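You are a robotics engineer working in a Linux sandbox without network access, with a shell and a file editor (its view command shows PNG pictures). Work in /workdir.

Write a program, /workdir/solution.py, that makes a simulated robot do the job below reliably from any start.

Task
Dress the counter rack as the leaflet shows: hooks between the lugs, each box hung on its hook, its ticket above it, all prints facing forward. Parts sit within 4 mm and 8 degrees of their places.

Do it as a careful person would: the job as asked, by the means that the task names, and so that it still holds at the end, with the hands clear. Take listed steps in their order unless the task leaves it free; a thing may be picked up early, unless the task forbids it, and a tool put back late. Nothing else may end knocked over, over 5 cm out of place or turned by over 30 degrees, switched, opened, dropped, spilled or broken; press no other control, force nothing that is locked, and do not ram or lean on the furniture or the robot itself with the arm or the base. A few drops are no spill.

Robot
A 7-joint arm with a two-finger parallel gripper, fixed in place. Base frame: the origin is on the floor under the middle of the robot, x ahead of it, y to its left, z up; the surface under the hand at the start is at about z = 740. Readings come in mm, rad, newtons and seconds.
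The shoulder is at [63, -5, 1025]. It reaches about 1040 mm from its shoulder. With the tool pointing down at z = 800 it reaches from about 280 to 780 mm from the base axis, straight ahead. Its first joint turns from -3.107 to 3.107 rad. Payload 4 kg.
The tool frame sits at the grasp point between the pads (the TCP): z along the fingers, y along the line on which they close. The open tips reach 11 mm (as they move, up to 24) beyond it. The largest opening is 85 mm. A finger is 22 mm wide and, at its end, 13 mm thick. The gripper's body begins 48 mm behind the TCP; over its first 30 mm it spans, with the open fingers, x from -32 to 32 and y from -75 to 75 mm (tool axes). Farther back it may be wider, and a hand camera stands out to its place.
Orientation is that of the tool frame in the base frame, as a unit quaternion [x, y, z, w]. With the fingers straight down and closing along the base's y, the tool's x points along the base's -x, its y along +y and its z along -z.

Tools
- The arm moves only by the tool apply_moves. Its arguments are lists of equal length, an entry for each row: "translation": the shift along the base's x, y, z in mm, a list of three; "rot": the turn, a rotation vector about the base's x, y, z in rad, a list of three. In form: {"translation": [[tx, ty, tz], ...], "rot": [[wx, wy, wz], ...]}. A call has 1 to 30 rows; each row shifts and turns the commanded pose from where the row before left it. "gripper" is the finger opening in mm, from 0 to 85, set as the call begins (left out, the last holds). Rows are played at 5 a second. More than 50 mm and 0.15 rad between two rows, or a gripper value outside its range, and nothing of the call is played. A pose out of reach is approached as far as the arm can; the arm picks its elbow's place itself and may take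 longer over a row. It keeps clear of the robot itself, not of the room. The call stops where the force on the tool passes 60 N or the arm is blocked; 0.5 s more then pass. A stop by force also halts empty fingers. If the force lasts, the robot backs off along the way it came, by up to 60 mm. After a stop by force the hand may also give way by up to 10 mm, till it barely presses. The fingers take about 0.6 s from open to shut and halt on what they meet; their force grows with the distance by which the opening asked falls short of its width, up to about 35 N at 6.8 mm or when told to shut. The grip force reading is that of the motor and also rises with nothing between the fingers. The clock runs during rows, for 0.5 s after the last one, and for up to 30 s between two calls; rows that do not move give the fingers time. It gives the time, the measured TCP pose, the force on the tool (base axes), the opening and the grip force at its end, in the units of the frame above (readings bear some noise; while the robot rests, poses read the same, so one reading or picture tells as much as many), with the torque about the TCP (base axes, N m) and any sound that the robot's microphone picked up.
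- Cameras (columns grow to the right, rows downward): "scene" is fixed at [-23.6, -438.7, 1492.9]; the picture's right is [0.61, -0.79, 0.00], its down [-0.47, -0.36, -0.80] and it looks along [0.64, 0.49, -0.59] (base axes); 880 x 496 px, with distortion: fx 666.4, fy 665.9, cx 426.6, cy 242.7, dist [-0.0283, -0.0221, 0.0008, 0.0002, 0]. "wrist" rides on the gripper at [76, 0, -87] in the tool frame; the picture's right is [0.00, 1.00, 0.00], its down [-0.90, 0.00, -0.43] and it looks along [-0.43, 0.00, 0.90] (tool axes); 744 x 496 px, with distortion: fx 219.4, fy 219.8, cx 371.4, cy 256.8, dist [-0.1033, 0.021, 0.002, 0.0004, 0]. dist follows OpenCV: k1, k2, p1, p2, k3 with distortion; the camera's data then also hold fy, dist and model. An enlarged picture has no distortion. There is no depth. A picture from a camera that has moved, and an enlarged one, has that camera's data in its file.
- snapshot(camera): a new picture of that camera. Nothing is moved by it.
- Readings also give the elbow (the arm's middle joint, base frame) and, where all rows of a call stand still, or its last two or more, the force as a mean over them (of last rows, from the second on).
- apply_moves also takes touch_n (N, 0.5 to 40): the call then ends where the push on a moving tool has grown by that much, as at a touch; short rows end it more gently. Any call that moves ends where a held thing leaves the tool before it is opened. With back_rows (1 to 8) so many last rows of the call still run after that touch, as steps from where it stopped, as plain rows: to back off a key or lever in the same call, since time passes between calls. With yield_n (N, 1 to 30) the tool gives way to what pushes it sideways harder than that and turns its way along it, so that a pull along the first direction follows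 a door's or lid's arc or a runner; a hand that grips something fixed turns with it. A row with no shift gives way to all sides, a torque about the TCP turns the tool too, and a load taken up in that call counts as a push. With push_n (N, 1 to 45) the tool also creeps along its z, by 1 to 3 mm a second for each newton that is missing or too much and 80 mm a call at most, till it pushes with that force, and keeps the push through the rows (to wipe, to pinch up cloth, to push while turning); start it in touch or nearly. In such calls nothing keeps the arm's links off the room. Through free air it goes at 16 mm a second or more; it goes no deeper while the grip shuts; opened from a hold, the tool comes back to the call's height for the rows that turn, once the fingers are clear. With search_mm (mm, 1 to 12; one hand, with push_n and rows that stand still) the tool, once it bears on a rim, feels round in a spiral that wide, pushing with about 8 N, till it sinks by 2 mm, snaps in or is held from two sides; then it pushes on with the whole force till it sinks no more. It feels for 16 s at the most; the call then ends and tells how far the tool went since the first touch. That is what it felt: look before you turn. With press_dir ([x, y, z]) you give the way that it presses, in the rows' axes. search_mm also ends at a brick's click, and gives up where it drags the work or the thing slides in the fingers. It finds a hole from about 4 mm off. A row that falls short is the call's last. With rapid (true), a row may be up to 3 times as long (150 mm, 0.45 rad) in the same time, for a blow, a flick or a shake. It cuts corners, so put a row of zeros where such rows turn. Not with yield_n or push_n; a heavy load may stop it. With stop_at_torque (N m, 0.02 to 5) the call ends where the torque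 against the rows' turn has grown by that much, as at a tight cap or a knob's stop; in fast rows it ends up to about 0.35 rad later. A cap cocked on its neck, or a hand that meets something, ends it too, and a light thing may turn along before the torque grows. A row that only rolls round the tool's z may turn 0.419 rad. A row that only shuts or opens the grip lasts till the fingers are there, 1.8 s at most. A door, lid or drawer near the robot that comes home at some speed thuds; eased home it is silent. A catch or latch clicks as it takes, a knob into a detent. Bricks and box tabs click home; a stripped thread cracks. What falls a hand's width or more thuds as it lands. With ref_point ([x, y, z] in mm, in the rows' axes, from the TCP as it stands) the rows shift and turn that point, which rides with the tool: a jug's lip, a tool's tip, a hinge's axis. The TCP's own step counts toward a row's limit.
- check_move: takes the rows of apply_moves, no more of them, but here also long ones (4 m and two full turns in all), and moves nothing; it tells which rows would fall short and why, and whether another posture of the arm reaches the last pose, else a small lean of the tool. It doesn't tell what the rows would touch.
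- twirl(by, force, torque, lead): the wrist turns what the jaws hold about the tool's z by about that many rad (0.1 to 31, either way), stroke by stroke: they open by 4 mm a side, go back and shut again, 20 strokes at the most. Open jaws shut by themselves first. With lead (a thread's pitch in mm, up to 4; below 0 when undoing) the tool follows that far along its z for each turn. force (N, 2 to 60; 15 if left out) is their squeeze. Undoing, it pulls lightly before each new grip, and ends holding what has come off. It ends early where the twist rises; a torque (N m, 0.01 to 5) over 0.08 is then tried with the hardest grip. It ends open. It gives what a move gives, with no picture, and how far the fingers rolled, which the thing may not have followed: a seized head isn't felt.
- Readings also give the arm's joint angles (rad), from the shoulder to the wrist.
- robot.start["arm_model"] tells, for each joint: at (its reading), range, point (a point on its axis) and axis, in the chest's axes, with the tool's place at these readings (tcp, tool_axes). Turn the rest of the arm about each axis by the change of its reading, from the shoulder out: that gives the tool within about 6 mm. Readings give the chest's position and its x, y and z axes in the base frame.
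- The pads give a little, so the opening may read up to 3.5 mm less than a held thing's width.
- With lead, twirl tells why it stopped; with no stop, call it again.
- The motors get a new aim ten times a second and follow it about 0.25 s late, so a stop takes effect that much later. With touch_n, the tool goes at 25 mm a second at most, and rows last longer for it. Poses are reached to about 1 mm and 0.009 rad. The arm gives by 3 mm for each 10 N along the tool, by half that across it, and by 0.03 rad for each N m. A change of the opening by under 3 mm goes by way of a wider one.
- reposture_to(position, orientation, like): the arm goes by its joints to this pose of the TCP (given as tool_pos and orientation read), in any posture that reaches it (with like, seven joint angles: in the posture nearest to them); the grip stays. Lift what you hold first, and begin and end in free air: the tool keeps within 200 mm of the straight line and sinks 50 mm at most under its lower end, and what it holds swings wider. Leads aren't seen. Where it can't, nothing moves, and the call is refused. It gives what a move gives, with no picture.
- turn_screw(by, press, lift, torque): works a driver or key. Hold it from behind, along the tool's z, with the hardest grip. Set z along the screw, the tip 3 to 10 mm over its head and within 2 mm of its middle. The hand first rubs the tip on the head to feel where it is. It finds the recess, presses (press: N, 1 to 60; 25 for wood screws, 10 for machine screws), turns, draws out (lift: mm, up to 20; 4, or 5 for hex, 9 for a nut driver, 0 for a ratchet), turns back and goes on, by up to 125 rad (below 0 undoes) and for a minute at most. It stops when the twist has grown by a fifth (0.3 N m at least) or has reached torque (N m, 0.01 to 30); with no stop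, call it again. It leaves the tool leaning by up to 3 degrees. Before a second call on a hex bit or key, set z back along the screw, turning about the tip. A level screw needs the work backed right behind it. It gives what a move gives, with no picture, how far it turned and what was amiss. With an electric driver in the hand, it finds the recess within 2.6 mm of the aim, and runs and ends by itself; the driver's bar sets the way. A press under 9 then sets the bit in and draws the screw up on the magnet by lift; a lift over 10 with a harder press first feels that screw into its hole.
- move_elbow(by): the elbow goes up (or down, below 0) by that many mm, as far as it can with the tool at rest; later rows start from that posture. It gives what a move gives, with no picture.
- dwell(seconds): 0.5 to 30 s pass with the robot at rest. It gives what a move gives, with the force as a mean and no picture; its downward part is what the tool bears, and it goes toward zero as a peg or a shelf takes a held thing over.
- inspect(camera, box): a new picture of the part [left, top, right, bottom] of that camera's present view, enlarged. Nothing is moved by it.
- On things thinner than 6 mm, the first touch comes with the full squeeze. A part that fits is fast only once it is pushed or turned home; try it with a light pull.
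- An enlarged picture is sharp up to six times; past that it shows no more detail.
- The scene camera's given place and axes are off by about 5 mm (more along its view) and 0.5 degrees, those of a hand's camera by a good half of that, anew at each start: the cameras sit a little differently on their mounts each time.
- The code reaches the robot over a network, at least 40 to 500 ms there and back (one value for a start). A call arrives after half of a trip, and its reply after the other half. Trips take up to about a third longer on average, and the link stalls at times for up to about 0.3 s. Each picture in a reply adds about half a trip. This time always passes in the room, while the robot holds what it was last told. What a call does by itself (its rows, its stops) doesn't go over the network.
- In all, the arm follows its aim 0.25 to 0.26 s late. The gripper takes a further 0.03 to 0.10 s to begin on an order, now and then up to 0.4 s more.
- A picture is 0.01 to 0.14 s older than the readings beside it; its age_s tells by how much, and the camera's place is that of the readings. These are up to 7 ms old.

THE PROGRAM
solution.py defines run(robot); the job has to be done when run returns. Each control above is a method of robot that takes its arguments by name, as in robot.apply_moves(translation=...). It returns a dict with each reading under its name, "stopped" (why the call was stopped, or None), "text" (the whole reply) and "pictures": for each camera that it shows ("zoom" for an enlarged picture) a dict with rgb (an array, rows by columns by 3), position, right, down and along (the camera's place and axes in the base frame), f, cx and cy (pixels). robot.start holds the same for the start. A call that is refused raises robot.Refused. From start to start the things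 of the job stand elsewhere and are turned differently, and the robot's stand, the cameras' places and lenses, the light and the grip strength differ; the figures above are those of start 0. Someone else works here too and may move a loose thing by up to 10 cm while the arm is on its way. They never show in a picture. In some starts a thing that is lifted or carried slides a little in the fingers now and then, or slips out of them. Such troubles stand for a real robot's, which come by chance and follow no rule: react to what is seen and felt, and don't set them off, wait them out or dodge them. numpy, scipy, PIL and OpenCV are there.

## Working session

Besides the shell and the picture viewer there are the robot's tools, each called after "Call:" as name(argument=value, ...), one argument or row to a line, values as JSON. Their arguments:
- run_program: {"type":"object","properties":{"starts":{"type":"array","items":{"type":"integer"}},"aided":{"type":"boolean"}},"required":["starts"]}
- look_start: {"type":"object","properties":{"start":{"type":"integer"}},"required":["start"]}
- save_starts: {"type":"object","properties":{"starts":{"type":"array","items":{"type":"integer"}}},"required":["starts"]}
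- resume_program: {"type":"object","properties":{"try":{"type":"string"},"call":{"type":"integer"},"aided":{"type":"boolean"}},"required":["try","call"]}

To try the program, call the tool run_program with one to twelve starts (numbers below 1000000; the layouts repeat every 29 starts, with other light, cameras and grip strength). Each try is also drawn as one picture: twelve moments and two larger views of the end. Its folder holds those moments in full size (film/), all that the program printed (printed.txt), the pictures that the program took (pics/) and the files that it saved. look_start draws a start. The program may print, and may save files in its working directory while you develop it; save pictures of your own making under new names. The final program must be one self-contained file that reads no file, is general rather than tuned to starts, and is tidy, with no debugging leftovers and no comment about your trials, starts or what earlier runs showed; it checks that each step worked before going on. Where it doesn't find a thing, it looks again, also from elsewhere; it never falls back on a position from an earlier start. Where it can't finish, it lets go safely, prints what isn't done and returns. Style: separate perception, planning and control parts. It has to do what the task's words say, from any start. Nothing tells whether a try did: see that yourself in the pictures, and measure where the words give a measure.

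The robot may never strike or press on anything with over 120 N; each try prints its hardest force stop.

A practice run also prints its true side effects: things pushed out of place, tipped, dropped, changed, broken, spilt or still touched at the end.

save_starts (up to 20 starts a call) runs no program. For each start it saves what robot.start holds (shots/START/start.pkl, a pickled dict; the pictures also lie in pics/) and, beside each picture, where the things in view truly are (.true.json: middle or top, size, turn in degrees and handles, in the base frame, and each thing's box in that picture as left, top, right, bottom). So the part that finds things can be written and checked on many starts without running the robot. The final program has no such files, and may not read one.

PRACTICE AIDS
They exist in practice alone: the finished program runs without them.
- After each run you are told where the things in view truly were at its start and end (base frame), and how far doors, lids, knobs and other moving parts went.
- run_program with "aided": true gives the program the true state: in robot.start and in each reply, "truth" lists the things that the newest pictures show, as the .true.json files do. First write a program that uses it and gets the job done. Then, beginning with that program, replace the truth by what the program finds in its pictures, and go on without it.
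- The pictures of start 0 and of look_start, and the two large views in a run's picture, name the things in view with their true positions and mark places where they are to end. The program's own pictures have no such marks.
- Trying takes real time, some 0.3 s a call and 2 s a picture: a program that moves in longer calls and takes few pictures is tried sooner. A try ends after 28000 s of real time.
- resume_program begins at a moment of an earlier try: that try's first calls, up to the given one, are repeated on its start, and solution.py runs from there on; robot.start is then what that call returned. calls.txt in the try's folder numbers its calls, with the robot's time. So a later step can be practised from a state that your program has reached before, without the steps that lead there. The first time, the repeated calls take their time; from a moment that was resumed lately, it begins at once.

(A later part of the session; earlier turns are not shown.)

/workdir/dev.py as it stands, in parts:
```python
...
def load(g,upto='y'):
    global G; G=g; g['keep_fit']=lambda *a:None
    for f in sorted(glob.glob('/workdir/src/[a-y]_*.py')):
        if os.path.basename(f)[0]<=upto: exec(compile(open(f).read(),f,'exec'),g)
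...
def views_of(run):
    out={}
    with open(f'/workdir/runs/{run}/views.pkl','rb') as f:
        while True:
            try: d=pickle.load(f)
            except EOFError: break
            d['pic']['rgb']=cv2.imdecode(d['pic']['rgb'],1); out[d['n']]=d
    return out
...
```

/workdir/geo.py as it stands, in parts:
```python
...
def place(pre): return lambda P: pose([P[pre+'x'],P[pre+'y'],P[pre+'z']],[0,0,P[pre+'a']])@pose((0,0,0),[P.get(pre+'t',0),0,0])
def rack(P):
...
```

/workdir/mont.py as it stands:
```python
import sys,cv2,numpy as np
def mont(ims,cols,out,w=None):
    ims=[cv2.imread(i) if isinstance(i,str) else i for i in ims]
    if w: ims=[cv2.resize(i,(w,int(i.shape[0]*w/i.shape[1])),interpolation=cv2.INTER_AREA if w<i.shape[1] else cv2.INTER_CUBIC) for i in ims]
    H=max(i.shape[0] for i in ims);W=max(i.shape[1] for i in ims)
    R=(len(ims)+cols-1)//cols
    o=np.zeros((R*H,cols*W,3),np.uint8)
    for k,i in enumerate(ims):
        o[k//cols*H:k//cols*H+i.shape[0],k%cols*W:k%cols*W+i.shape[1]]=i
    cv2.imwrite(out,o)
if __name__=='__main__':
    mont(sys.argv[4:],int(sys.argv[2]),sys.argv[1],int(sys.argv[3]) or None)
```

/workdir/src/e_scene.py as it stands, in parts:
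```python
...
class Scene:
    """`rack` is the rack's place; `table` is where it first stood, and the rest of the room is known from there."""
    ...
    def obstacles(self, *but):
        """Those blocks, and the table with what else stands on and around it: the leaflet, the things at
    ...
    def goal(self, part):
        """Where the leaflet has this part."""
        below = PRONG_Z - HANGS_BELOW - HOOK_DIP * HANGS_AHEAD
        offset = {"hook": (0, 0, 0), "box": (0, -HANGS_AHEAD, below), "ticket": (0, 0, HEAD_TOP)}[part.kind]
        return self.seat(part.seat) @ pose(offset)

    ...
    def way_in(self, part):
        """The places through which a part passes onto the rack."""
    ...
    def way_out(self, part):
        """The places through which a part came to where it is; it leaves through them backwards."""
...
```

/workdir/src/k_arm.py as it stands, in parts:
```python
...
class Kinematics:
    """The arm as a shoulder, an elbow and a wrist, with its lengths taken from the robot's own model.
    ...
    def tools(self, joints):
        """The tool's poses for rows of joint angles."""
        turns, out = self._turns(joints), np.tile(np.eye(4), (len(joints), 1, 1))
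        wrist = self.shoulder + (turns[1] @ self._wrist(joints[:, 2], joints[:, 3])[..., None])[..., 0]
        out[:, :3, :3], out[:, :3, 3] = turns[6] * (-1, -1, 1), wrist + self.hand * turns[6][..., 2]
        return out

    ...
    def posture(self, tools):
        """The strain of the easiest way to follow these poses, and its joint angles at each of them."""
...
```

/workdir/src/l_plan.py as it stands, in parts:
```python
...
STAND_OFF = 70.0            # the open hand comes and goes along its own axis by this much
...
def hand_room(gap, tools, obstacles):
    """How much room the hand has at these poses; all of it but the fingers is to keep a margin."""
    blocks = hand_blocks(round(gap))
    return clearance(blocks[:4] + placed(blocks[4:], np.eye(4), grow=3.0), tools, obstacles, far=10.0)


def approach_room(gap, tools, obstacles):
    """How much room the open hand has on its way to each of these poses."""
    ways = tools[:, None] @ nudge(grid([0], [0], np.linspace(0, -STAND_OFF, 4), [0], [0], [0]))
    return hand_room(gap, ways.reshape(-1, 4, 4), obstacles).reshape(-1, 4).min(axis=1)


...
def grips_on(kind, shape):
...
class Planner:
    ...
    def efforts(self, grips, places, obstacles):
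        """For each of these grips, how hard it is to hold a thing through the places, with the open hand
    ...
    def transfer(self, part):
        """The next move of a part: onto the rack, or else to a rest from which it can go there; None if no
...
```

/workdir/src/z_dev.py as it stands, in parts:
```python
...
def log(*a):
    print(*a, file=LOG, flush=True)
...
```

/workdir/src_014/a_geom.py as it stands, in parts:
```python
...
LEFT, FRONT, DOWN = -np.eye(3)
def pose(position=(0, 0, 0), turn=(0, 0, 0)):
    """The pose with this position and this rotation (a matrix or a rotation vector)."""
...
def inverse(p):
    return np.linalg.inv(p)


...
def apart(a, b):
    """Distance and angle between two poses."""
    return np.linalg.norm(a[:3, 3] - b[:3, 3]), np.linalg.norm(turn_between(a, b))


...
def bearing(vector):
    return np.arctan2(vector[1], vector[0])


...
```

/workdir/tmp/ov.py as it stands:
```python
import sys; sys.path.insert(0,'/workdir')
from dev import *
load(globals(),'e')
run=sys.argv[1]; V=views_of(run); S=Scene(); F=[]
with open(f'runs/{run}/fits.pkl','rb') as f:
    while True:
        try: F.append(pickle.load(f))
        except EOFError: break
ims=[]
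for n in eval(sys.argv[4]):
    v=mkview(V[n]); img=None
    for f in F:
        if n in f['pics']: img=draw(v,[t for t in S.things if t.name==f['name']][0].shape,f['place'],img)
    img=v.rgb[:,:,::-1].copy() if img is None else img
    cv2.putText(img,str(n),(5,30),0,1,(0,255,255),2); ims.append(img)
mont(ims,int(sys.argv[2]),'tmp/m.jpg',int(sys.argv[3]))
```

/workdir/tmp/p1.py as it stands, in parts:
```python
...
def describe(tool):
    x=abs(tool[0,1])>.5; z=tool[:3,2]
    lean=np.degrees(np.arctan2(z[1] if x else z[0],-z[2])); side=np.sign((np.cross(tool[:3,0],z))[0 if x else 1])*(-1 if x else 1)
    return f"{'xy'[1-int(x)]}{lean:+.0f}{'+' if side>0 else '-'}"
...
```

View /workdir/tmp/m.jpg

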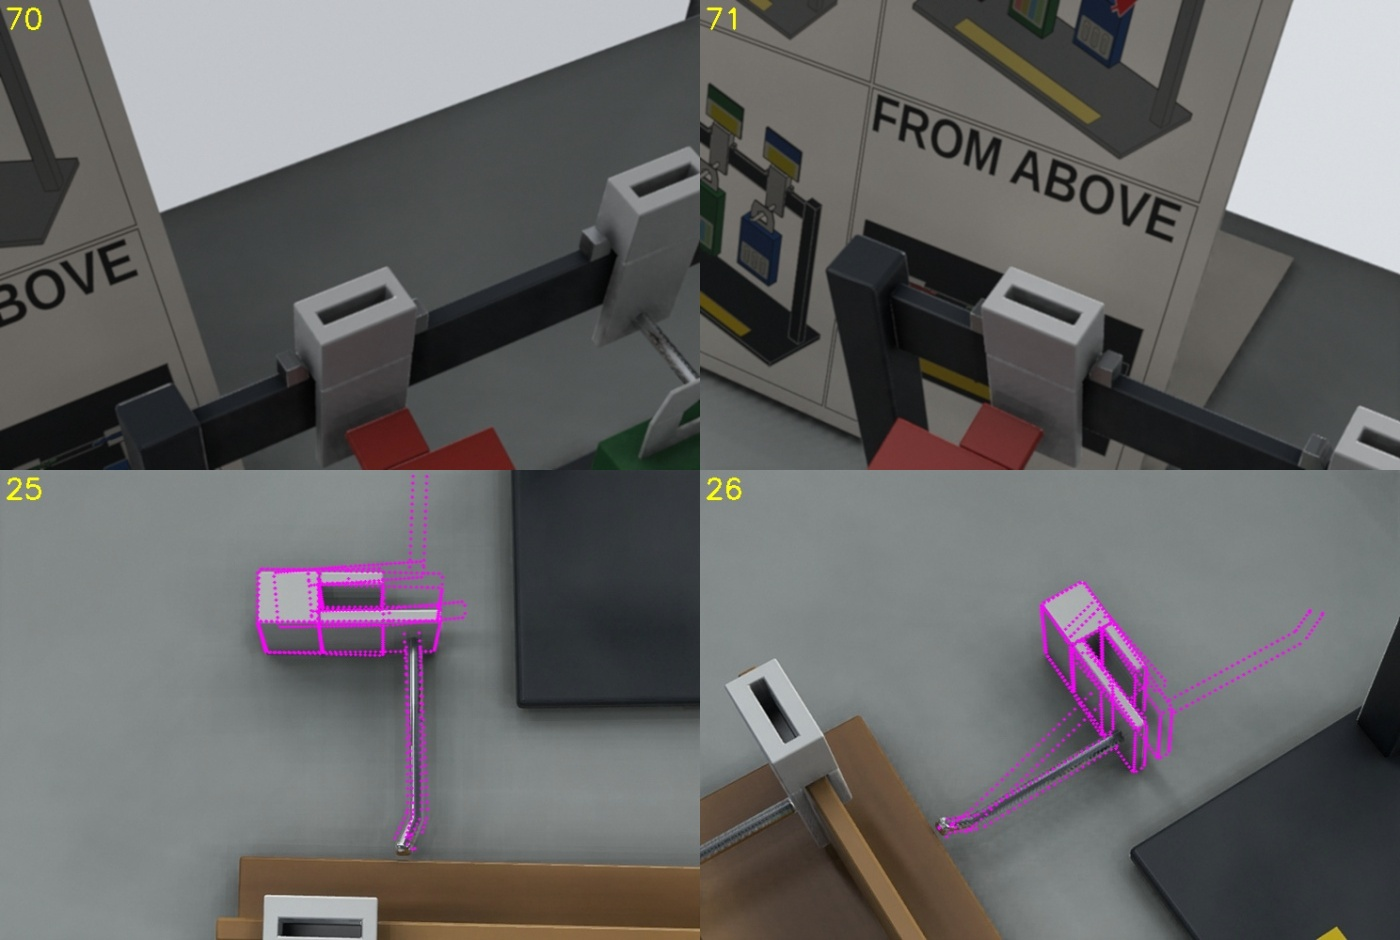

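```bash
cd /workdir && cat > tmp/g1.py <<'E'
import sys; sys.path.insert(0,'/workdir')
from dev import *; load(globals(),'l')
from tmp.p1 import describe
K=Kinematics(pickle.load(open('shots/9/start.pkl','rb')))
V=views_of('023_start9'); d=V[int(sys.argv[1])]
S=Scene(); S.rack=S.table=d['rack']
for t in S.things:
    t.place=d['places'][t.name]
    if t in S.parts and t.place is not None and apart(t.place,S.goal(t))[0]<25: t.done=True
P=Planner(K,S); part=S.hooks[0]
print(inverse(S.rack)@part.place, [t.name for t in S.parts if t.done], S.rack[:3,3], np.degrees(bearing(S.rack[:3,0])))
obs=S.obstacles(part); wo=S.way_out(part)
fam=grips_on('hook',part.shape)
for g in fam:
    u=g.tools[g.costs.argmin()]; tool=part.place@u
    if tool[2,2]<-0.3:
        st=K.posture([wo[0]@u,wo[-1]@u,wo[-1]@u@pose(STAND_OFF*DOWN)])[0]
        held=part.place@g.tools
        print(describe(u),len(g.tools),f'z {tool[2,2]:.2f} strain {st:.2f} room {hand_room(g.width,held,obs).max():.1f} appr {approach_room(g.width+8,held,obs).max():.1f} eff {P.efforts(g,wo,obs).min():.2f} put {P.efforts(g,S.way_in(part),obs).min():.2f}')
print(P.transfer(part))
E
python3 tmp/g1.py 60
```

```text
[[  -0.02    0.01   -1.   -212.22]
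 [   0.01    1.      0.01  -64.32]
 [   1.     -0.01   -0.02   12.47]
 [   0.      0.      0.      1.  ]] ['middle hook', 'right hook', 'blue box'] [456.84 519.86 739.97] -45.07442722388624
y-146+ 2 z -0.57 strain 0.00 room -45.0 appr -45.0 eff inf put inf
y-146- 2 z -0.57 strain 0.00 room -45.0 appr -45.0 eff inf put inf
y-135+ 4 z -0.72 strain 0.00 room -10.4 appr -16.3 eff inf put inf
y-135- 4 z -0.72 strain 0.00 room -10.4 appr -10.5 eff inf put inf
y-124+ 13 z -0.84 strain 0.00 room -10.3 appr -10.7 eff inf put inf
y-124- 13 z -0.84 strain 0.00 room -10.3 appr -10.7 eff inf put inf
y-112+ 21 z -0.93 strain 0.00 room -5.5 appr -10.8 eff inf put inf
y-112- 21 z -0.93 strain 0.00 room -5.5 appr -10.8 eff inf put inf
y-101+ 27 z -0.98 strain 0.00 room 5.2 appr -0.2 eff inf put inf
y-101- 27 z -0.98 strain 0.00 room 7.1 appr -0.2 eff inf put inf
y-90+ 27 z -1.00 strain 0.00 room 5.1 appr 5.1 eff 0.00 put inf
y-90- 27 z -1.00 strain 0.00 room 10.0 appr 10.0 eff 0.00 put inf
y-79+ 27 z -0.98 strain 0.13 room 10.0 appr 10.0 eff 0.13 put inf
y-79- 27 z -0.98 strain 0.13 room 10.0 appr 10.0 eff 0.13 put inf
y-68+ 27 z -0.92 strain inf room 10.0 appr 10.0 eff inf put inf
y-68- 27 z -0.92 strain inf room 10.0 appr 10.0 eff inf put inf
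y-56+ 27 z -0.82 strain inf room 10.0 appr 10.0 eff inf put inf
y-56- 27 z -0.82 strain inf room 10.0 appr 10.0 eff inf put inf
y-45+ 24 z -0.69 strain inf room 9.4 appr 9.6 eff inf put inf
y-45- 24 z -0.69 strain inf room 9.4 appr -14.6 eff inf put 0.00
y-34+ 24 z -0.54 strain inf room -31.1 appr -31.1 eff inf put 0.00
y-34- 24 z -0.54 strain inf room -31.1 appr -34.7 eff inf put 0.00
y-23+ 24 z -0.37 strain inf room -85.0 appr -85.0 eff inf put 0.04
y-23- 24 z -0.37 strain inf room -85.0 appr -85.0 eff inf put 0.04
None
```

```bash
cd /workdir && grep -v "^      " runs/023_start9/log.txt | cut -c1-210 | grep -A70 "DROP blue ticket" | grep -v "fit \(hook\|ticket\) holder" | grep "blue ticket\|TROUBLE\|NO GRIP" | head -60; cat runs/023_start9/printed.txt | head -20
```

```text
DROP blue ticket [ 90.  -2. 286.] yaw -0 down [-0.   -0.05 -1.  ]
TROUBLE a part slipped from the fingers
SEEK blue ticket False []
SEEK blue ticket True [(0.17, '[154.  14.   8.] yaw -91 down [ 0.07 -1.   -0.01]'), (0.16, '[154.  15.   8.] yaw 91 down [-0.09  1.    0.  ]'), (0.13, '[48. 15. 10.] yaw 91 down [-0.01 -1.    0.03]'), (0.12, '[
SEEK blue ticket True [(0.59, '[ 492. -263.   -0.] yaw -18 down [ 0.07 -0.99 -0.14]'), (0.58, '[ 482. -230.   -1.] yaw 89 down [ 0.01 -1.   -0.07]'), (0.57, '[ 479. -250.    2.] yaw 84 down [-0.05 -0.99 -0.09]'
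    fit blue ticket pics [72, 73] score 0.57 sup 0.41 moved [-0.  -0.8 -0.2] [-4.4 -1.   2. ] TRUE err [ 210.8 -337.2  -17.5] tilt 86/3
    fit blue ticket pics [72, 73] score 0.51 sup 0.47 moved [ 0.8 -0.2 -0.2] [-0.3  0.3 -0.1] TRUE err [ 220.2 -314.3  -23. ] tilt 72/3
    fit blue ticket pics [72, 73] score 0.47 sup 0.40 moved [-1.4  1.3 -0.3] [ 0.8  0.3 -1.2] TRUE err [ 207.6 -313.   -19.7] tilt 99/3
    fit blue ticket pics [74, 75] score 0.55 sup 0.39 moved [ 0.4 -0.9 -0.9] [0.5 0.9 1.3] TRUE err [ 229.6 -267.1  -31.2] tilt 95/3
    fit blue ticket pics [74, 75] score 0.53 sup 0.45 moved [ 0.7  0.9 -0.1] [ 2.1 -1.9 -0.2] TRUE err [ 222.7 -291.   -20.2] tilt 78/3
    fit blue ticket pics [74, 75] score 0.48 sup 0.40 moved [-0.  -0.7  0.2] [-2.5 -0.1 -0.5] TRUE err [ 221.1 -313.8  -28.8] tilt 95/3
    fit blue ticket pics [76, 77] score 0.59 sup 0.49 moved [ 0.7 -0.5  0.4] [-1.3 -0.9 -0.9] TRUE err [ 217.5 -338.2  -26.6] tilt 93/3
    fit blue ticket pics [76, 77] score 0.55 sup 0.46 moved [-0.2  1.5 -0.9] [-1.2  0.9  1.4] TRUE err [ 213.9 -336.9  -21.1] tilt 87/3
    fit blue ticket pics [76, 77] score 0.52 sup 0.43 moved [-0.1  0.9  0.3] [ 1.1  0.7 -2.7] TRUE err [ 221.8 -292.6  -18.8] tilt 77/3
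SEEK blue ticket False []
SEEK blue ticket True [(0.3, '[ 51. -47.  14.] yaw -93 down [0.21 0.98 0.  ]'), (0.28, '[ 98. -48.  10.] yaw 91 down [-0.14  0.99 -0.03]'), (0.26, '[ 72. -66.   9.] yaw -25 down [ 0.04  1.   -0.02]'), (0.22, '[
SEEK blue ticket True [(0.29, '[ 34. -47.  13.] yaw 88 down [-0.26  0.96 -0.09]'), (0.27, '[ 33. -55.  20.] yaw 180 down [-0.14 -0.97  0.22]'), (0.27, '[ 62. -48.  10.] yaw -91 down [0.09 1.   0.02]'), (0.24, '
SEEK blue ticket False []
SEEK blue ticket True [(0.08, '[58. 39. 11.] yaw -160 down [-0.13 -0.99 -0.02]'), (0.07, '[110.  73.   4.] yaw 115 down [-0.04  0.92 -0.4 ]'), (0.06, '[19. 56. 20.] yaw -135 down [-0.36  0.93  0.09]'), (0.06, '
SEEK blue ticket True [(0.59, '[ 508. -188.   -0.] yaw -97 down [-0.02 -1.   -0.05]'), (0.56, '[ 486. -171.    5.] yaw 88 down [ 0.08 -0.99  0.1 ]'), (0.5, '[ 513. -177.   12.] yaw 82 down [ 0.11  0.99 -0.02]')
    fit blue ticket pics [88, 89] score 0.54 sup 0.35 moved [ 0.5 -0.7 -0.4] [1.1 0.6 1.7] TRUE err [ 228.4 -270.4  -31. ] tilt 94/3
    fit blue ticket pics [88, 89] score 0.50 sup 0.40 moved [-0.2  0.1 -0.5] [2.6 0.3 1.2] TRUE err [ 224.2 -286.   -27.4] tilt 99/3
    fit blue ticket pics [88, 89] score 0.50 sup 0.37 moved [0.5 3.1 0.6] [ 6.9 -0.2  0.8] TRUE err [ 223.6 -256.4  -18.6] tilt 101/3
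    fit blue ticket pics [90, 91] score 0.50 sup 0.33 moved [1.  2.  0.9] [-0.4  0.  -5.7] TRUE err [ 230.1 -240.5  -24.7] tilt 86/3
    fit blue ticket pics [90, 91] score 0.48 sup 0.25 moved [-0.1  0.1 -0. ] [-2.3 -0.6 -1.1] TRUE err [ 221.9 -238.1  -21.6] tilt 72/3
    fit blue ticket pics [90, 91] score 0.44 sup 0.33 moved [0.  0.5 0.8] [-0.4 -0.7 -1.7] TRUE err [ 229.8 -238.3  -21.9] tilt 80/3
    fit blue ticket pics [92, 93] score 0.52 sup 0.31 moved [0.8 3.4 0.9] [ 4.  -0.8  1.1] TRUE err [ 223.3 -256.7  -19.4] tilt 95/3
    fit blue ticket pics [92, 93] score 0.49 sup 0.42 moved [-0.8  0.1 -0.5] [-2.5  0.9  0. ] TRUE err [ 221.4 -239.2  -16.3] tilt 90/3
    fit blue ticket pics [92, 93] score 0.45 sup 0.32 moved [-0.9  0.5 -0.2] [-3.4  0.4  3.2] TRUE err [ 230.8 -236.6  -26.2] tilt 88/3
NO GRIP blue ticket False
TROUBLE out of sight or out of reach: blue ticket
SEEK blue ticket False []
SEEK blue ticket True [(0.3, '[128.  36.  -0.] yaw 1 down [-0.03 -1.   -0.  ]'), (0.26, '[119.  21.   2.] yaw 90 down [-0.03 -1.    0.03]'), (0.25, '[129.   4.   2.] yaw 2 down [-0.02  1.    0.07]'), (0.23, '[1
SEEK blue ticket True [(0.67, '[ 484. -301.    3.] yaw 170 down [-0.09 -0.99  0.06]'), (0.61, '[ 489. -265.    1.] yaw -8 down [ 0.09 -0.99 -0.1 ]'), (0.57, '[ 476. -273.    2.] yaw 86 down [ 0.03 -1.   -0.03]'
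    fit blue ticket pics [106, 107] score 0.50 sup 0.37 moved [-0.4 -0.2 -0.2] [1.3 1.5 4.5] TRUE err [ 214.3 -337.8  -28.7] tilt 90/3
    fit blue ticket pics [106, 107] score 0.42 sup 0.51 moved [ 0.   1.1 -0.9] [ 1.2 -0.3 -3.9] TRUE err [ 218.7 -337.6  -27.7] tilt 75/3
    fit blue ticket pics [106, 107] score 0.34 sup 0.32 moved [ 0.5 -0.1 -0.2] [ 1.4 -1.   2.6] TRUE err [ 213.  -338.7  -21.1] tilt 88/3
    fit blue ticket pics [108, 109] score 0.52 sup 0.42 moved [ 0.  -0.8 -0. ] [-5.1  1.   3.8] TRUE err [ 214.3 -337.8  -27.5] tilt 80/3
    fit blue ticket pics [108, 109] score 0.41 sup 0.50 moved [ 0.5  1.3 -0.7] [ 1.  -0.5 -3.4] TRUE err [ 219.1 -337.5  -32.9] tilt 84/3
    fit blue ticket pics [108, 109] score 0.35 sup 0.40 moved [ 0.8  0.7 -0.8] [ 4.1 -0.4 -0.8] TRUE err [ 212.  -337.8  -20.6] tilt 87/3
    fit blue ticket pics [110, 111] score 0.60 sup 0.57 moved [-0.1 -1.8 -0.7] [-0.2  0.2 -1.6] TRUE err [ 218.9 -337.2  -31.2] tilt 84/3
    fit blue ticket pics [110, 111] score 0.56 sup 0.46 moved [-0.3  0.9 -0.2] [-3.  -0.8  1.2] TRUE err [ 211.7 -337.1  -18.9] tilt 86/3
    fit blue ticket pics [110, 111] score 0.39 sup 0.54 moved [-0.   1.2 -0.7] [ 0.3 -0.3  0.9] TRUE err [ 218.7 -337.4  -30.3] tilt 84/3
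NO GRIP blue ticket [ 500. -274.   -2.] yaw -96 down [ 0.12 -0.99 -0.1 ]
TROUBLE out of sight or out of reach: blue ticket
Looking again: a part slipped from the fingers
Looking again: out of sight or out of reach: left hook
Looking again: out of sight or out of reach: left hook
Looking again: out of sight or out of reach: left hook
Looking again: a part slipped from the fingers
Looking again: out of sight or out of reach: blue ticket
Looking again: out of sight or out of reach: blue ticket
Looking again: out of sight or out of reach: blue ticket
Not done: left hook, red box, red ticket, blue ticket
```

```bash
cd /workdir && cat > tmp/s1.py <<'E'
import re,glob,numpy as np,sys
rows=[]
for f in glob.glob('runs/02[0-9]_*/log.txt'):
    for l in open(f):
        m=re.match(r'\s+(fit|held) (.*?) pics .* score (\S+) sup (\S+) .*TRUE err \[(.*?)\]',l)
        if m: rows.append((m[1],m[2].split()[-1],float(m[3]),float(m[4]),np.linalg.norm([float(x) for x in m[5].split()]),f.split('/')[1],l.strip()[:120]))
print(len(rows))
for r in sorted(rows,key=lambda r:r[3]):
    if r[2]+r[3]>1.1 and r[3]<0.72: print(r[0],r[1],r[2],r[3],round(r[4],1),r[5],r[6][:50])
E
python3 tmp/s1.py
```

```text
1492
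fit ticket 0.67 0.44 2.0 021_start2 fit blue ticket pics [8] score 0.67 sup 0.44 moved
fit ticket 0.67 0.51 11.1 023_start0 fit red ticket pics [93, 94] score 0.67 sup 0.51 m
fit ticket 0.63 0.52 11.7 023_start0 fit red ticket pics [127, 128] score 0.63 sup 0.52
fit ticket 0.61 0.52 4.5 021_start2 fit blue ticket pics [48] score 0.61 sup 0.52 move
fit ticket 0.7 0.53 7.1 023_start0 fit red ticket pics [125, 126] score 0.70 sup 0.53
fit ticket 0.68 0.53 7.5 023_start0 fit red ticket pics [127, 128] score 0.68 sup 0.53
fit ticket 0.65 0.53 12.8 023_start0 fit red ticket pics [129, 130] score 0.65 sup 0.53
fit hook 0.6 0.54 2.4 020_start0 fit right hook pics [114] score 0.60 sup 0.54 move
fit hook 0.61 0.54 2.1 020_start0 fit right hook pics [115] score 0.61 sup 0.54 move
fit ticket 0.66 0.55 10.1 023_start0 fit red ticket pics [125, 126] score 0.66 sup 0.55
fit ticket 0.68 0.56 9.3 023_start0 fit red ticket pics [91, 92] score 0.68 sup 0.56 m
fit ticket 0.7 0.56 2.7 021_start2 fit blue ticket pics [44] score 0.70 sup 0.56 move
fit ticket 0.6 0.57 403.2 023_start9 fit blue ticket pics [110, 111] score 0.60 sup 0.5
fit box 0.57 0.57 208.6 023_start21 fit red box pics [208] score 0.57 sup 0.57 moved [
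fit hook 0.61 0.57 2.1 020_start0 fit right hook pics [116] score 0.61 sup 0.57 move
fit box 0.55 0.59 213.8 023_start21 fit red box pics [208] score 0.55 sup 0.59 moved [
fit ticket 0.65 0.59 2.3 021_start2 fit blue ticket pics [38] score 0.65 sup 0.59 move
fit ticket 0.74 0.59 2.8 021_start2 fit blue ticket pics [42] score 0.74 sup 0.59 move
fit ticket 0.62 0.61 1.3 023_start0 fit red ticket pics [138] score 0.62 sup 0.61 move
fit ticket 0.87 0.61 1.0 023_start21 fit green ticket pics [105] score 0.87 sup 0.61 mo
fit ticket 0.87 0.61 0.8 023_start21 fit green ticket pics [105] score 0.87 sup 0.61 mo
fit box 0.49 0.62 26.2 023_start0 fit blue box pics [46, 47] score 0.49 sup 0.62 mov
fit ticket 0.52 0.62 6.0 023_start0 fit red ticket pics [127, 128] score 0.52 sup 0.62
fit box 0.76 0.64 0.6 022_start3 fit green box pics [30] score 0.76 sup 0.64 moved 
fit ticket 0.76 0.64 3.4 023_start0 fit red ticket pics [93, 94] score 0.76 sup 0.64 m
fit holder 0.53 0.65 0.8 022_start12 fit hook holder pics [6, 7, 8] score 0.53 sup 0.65
fit box 0.55 0.65 210.5 023_start21 fit red box pics [208] score 0.55 sup 0.65 moved [
fit hook 0.71 0.65 0.9 020_start0 fit middle hook pics [130] score 0.71 sup 0.65 mov
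fit box 0.57 0.66 209.1 023_start21 fit red box pics [258] score 0.57 sup 0.66 moved [
fit hook 0.73 0.66 1.3 020_start0 fit right hook pics [117] score 0.73 sup 0.66 move
fit ticket 0.5 0.67 1.4 023_start0 fit red ticket pics [89, 90] score 0.50 sup 0.67 m
fit hook 0.75 0.67 1.0 020_start0 fit middle hook pics [129] score 0.75 sup 0.67 mov
fit hook 0.72 0.68 0.8 023_start0 fit right hook pics [76] score 0.72 sup 0.68 moved
fit ticket 0.87 0.68 0.6 022_start12 fit green ticket pics [72] score 0.87 sup 0.68 mov
fit box 0.76 0.68 1.2 022_start27 fit blue box pics [40] score 0.76 sup 0.68 moved [
held ticket 0.72 0.69 1.3 022_start8 held blue ticket pics [50] score 0.72 sup 0.69 mov
fit ticket 0.54 0.69 8.4 023_start0 fit red ticket pics [93, 94] score 0.54 sup 0.69 m
fit ticket 0.55 0.69 5.3 023_start0 fit red ticket pics [125, 126] score 0.55 sup 0.69
fit hook 0.51 0.69 1.0 023_start21 fit left hook pics [286, 287] score 0.51 sup 0.69 
held ticket 0.68 0.7 1.4 022_start8 held blue ticket pics [52] score 0.68 sup 0.70 mov
held ticket 0.68 0.7 1.4 022_start8 held blue ticket pics [52] score 0.68 sup 0.70 mov
fit ticket 0.79 0.7 1.2 023_start0 fit red ticket pics [129, 130] score 0.79 sup 0.70
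fit ticket 0.77 0.7 1.7 022_start27 fit red ticket pics [99] score 0.77 sup 0.70 moved
fit ticket 0.43 0.71 408.2 023_start9 fit blue ticket pics [112, 113] score 0.43 sup 0.7
fit hook 0.76 0.71 0.9 023_start6 fit middle hook pics [124] score 0.76 sup 0.71 mov
```

```bash
cd /workdir && python3 tmp/ov.py 023_start21 2 600 "[208,258]" && cp tmp/m.jpg tmp/m1.jpg && python3 tmp/ov.py 023_start0 2 600 "[89,90,129,138]" && python3 -c "
import cv2,numpy as np
a=cv2.imread('tmp/m1.jpg');b=cv2.imread('tmp/m.jpg');cv2.imwrite('tmp/m.jpg',np.vstack([a,b]))"; grep -v "^      " runs/023_start0/log.txt | cut -c1-150 | grep -A200 "DROP red ticket" | grep "red ticket\|TROUBLE\|NO GRIP" | grep -v "SEEK red ticket False" | head -50
```

```text
DROP red ticket [287.  38. 162.] yaw -24 down [-0.    0.05 -1.  ]
TROUBLE a part slipped from the fingers
    fit red ticket pics [83, 84, 85, 86] score 0.49 sup 0.72 moved [-0.4 -1.1 -0. ] [-0.6  0.4  0.7] TRUE err [ 0.6  2.5 -3. ] tilt 1/53
    fit red ticket pics [87, 88] score 0.41 sup 0.43 moved [-0.5  0.6  0. ] [-1.1  0.6  1.1] TRUE err [ 1.6  4.1 -3. ] tilt 2/53
    fit red ticket pics [83, 84, 85, 86] score 0.50 sup 0.82 moved [-0.   0.8  0. ] [0.3 0.1 0.4] TRUE err [0.9 3.1 0.1] tilt 1/6
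    fit red ticket pics [89, 90] score 0.50 sup 0.67 moved [-0.2  3.3 -0.3] [ 3.4 -0.8  1.2] TRUE err [ 0.4  1.3 -0.3] tilt 3/6
SEEK red ticket True [(0.86, '[291.  47.  27.] yaw -22 down [ 0.04  0.9  -0.42]'), (0.74, '[293.  49.  23.] yaw -30 down [-0.12  0.96 -0.24]'), (0.57,
    fit red ticket pics [91, 92] score 0.68 sup 0.56 moved [-0.5  1.3  0.1] [1.2 1.2 0.9] TRUE err [ 0.3  4.  -8.4] tilt 81/53
    fit red ticket pics [91, 92] score 0.55 sup 0.72 moved [-0.2 -1.3 -0.2] [-6.8  1.   1.5] TRUE err [ 0.3  4.6 -6.9] tilt 64/53
    fit red ticket pics [91, 92] score 0.45 sup 0.57 moved [-0.   1.1 -1.4] [-0.9  2.7  1.2] TRUE err [-0.9 -1.2  0.1] tilt 118/6
    fit red ticket pics [93, 94] score 0.76 sup 0.64 moved [ 0.3 -0.1 -0. ] [ 7.2  0.2 -2.1] TRUE err [ 1.   1.7 -2.8] tilt 64/53
    fit red ticket pics [93, 94] score 0.67 sup 0.51 moved [0.1 0.8 0.1] [ 2.9 -0.6  3.1] TRUE err [ 0.4  5.1 -9.8] tilt 79/53
    fit red ticket pics [93, 94] score 0.54 sup 0.69 moved [-0.2 -1.3 -0.1] [-6.6  1.5  5.1] TRUE err [ 0.5  4.7 -6.9] tilt 62/53
PART red ticket [292.  46.  25.] yaw -27 down [-0.09  0.89 -0.44] x+79+ tip [ 0.   3.9 19.2] 
    fit red ticket pics [112] score 0.56 sup 0.44 moved [-0.  -0.7 -1.9] [ 1.5 -0.9  0.3] TRUE err [-0.1 -0.1 -2.7] tilt 62/53
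TROUBLE the red ticket is not as it was seen before
    fit red ticket pics [115, 116, 117, 118] score 0.50 sup 0.72 moved [-0.8 -0.1  0. ] [-0.7  0.9 -0. ] TRUE err [ 0.8  2.8 -2.9] tilt 2/53
    fit red ticket pics [119, 120] score 0.41 sup 0.45 moved [-0.7  1.6  0. ] [-0.5  1.   1. ] TRUE err [ 1.8  4.1 -2.9] tilt 2/53
    fit red ticket pics [115, 116, 117, 118] score 0.49 sup 0.81 moved [ 0.1 -0.2 -0. ] [-0.5 -0.  -0.1] TRUE err [0.9 2.8 0.4] tilt 1/6
    fit red ticket pics [121, 122] score 0.50 sup 0.74 moved [ 0.4  2.1 -0.4] [ 2.9 -1.1  0.9] TRUE err [ 0.1  1.3 -0.1] tilt 3/6
SEEK red ticket True [(0.81, '[292.  48.  25.] yaw -23 down [ 0.05  0.94 -0.34]'), (0.58, '[292.  48.  25.] yaw 160 down [-0.1  -0.9  -0.42]'), (0.51,
    fit red ticket pics [123, 124] score 0.55 sup 0.72 moved [-0.5 -1.4  0.3] [-7.8  1.7  2.3] TRUE err [ 0.4  4.7 -6.6] tilt 63/53
    fit red ticket pics [123, 124] score 0.43 sup 0.53 moved [-0.   1.4 -2. ] [0.2 0.1 2.4] TRUE err [-1.9 -1.1  0.8] tilt 115/6
    fit red ticket pics [123, 124] score 0.34 sup 0.51 moved [-0.4 -0.4 -0.3] [-1.   0.7 -1.1] TRUE err [ 0.4 -3.3 -1.9] tilt 82/6
    fit red ticket pics [125, 126] score 0.70 sup 0.53 moved [ 0.1 -0.9  0.2] [-0.8  1.  -2. ] TRUE err [ 0.9  3.1 -6.3] tilt 85/53
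    fit red ticket pics [125, 126] score 0.66 sup 0.55 moved [ 0.2 -0.2 -0.3] [ 2.4 -0.3 -0.9] TRUE err [ 3.   3.3 -9.1] tilt 78/53
    fit red ticket pics [125, 126] score 0.55 sup 0.69 moved [-0.2 -1.2 -0.4] [-6.8 -0.5  1.2] TRUE err [ 0.5  2.7 -4.5] tilt 62/53
    fit red ticket pics [127, 128] score 0.68 sup 0.53 moved [-0.1 -0.3 -0.5] [ 0.9 -0.5  3. ] TRUE err [-0.2  2.8 -7. ] tilt 86/53
    fit red ticket pics [127, 128] score 0.63 sup 0.52 moved [ 0.8 -1.7 -1.2] [-1.2 -0.9  0.1] TRUE err [  3.1   2.9 -10.9] tilt 88/53
    fit red ticket pics [127, 128] score 0.52 sup 0.62 moved [-0.3  1.7 -0.1] [-1.2  1.5  1.2] TRUE err [ 1.   3.4 -4.8] tilt 75/53
SEEK red ticket True [(0.81, '[292.  48.  25.] yaw -20 down [ 0.08  0.94 -0.33]'), (0.54, '[308.  84.  31.] yaw -23 down [ 0.02 -0.88 -0.47]'), (0.54,
    fit red ticket pics [129, 130] score 0.79 sup 0.70 moved [ 0.2 -1.  -0.3] [7.3 1.  0.5] TRUE err [ 0.7  0.7 -0.7] tilt 63/53
    fit red ticket pics [129, 130] score 0.65 sup 0.53 moved [ 0.3 -1.  -0.8] [2.4 0.1 0.4] TRUE err [  1.2   5.6 -11.4] tilt 80/53
    fit red ticket pics [129, 130] score 0.62 sup 0.82 moved [ 0.   0.9 -0.4] [-7.4 -0.5  1.2] TRUE err [ 0.4  0.3 -0.1] tilt 60/53
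PART red ticket [292.  45.  27.] yaw -25 down [-0.03  0.89 -0.45] x+79+ tip [ 0.   2.9 19.4] 
    fit red ticket pics [138] score 0.62 sup 0.61 moved [ 0.4  0.6 -0. ] [ 2.9 -1.6  0.5] TRUE err [ 0.8  0.6 -0.8] tilt 61/53
    fit red ticket pics [139] score 0.67 sup 0.79 moved [-0.5  0.4 -1. ] [4.8 0.4 0.6] TRUE err [-0.1 -0.3 -0.9] tilt 56/53
    held red ticket pics [140] score 0.69 sup 0.81 moved [ 0.2 -0.3  0.1] [2.1 0.6 0.6] TRUE err [-0.2 -0.1 -0. ] tilt 54/54
    held red ticket pics [142] score 0.72 sup 0.81 moved [ 0.2 -0.   0.1] [-0.3  0.6  0.7] TRUE err [ 0.4  0.3 -0.4] tilt 1/2
    fit red ticket pics [143] score 0.74 sup 0.81 moved [-0.1  1.3 -1.9] [4.4 0.3 0.9] TRUE err [ 0.5  0.9 -2.4] tilt 6/4
    fit red ticket pics [143] score 0.74 sup 0.84 moved [ 0.2  2.  -2. ] [-0.8  0.2  0.8] TRUE err [ 0.5  1.  -2.3] tilt 6/4
  JUDGE red ticket 0.74 misfit 0.77 [ 0.2 -0.3 -1.7] [6.1 0.2 0.8]
    fit red ticket pics [151, 152] score 0.80 sup 0.81 moved [-0.4 -1.5  1.6] [-3.6 -0.7 -0.6] TRUE err [-0.1 -0.1 -0.8] tilt 3/4
    fit red ticket pics [151, 152] score 0.78 sup 0.85 moved [-0.2  1.1 -0.1] [-2.9 -0.7 -0.1] TRUE err [-0.2  0.2 -0.5] tilt 4/4
  JUDGE red ticket 0.78 misfit 0.50 [-0.2 -1.4 -0. ] [ 3.9 -0.7 -0.1]
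END 1558.8 real 1811 [('right hook', 2), ('blue box', 3), ('red ticket', 3)]
```

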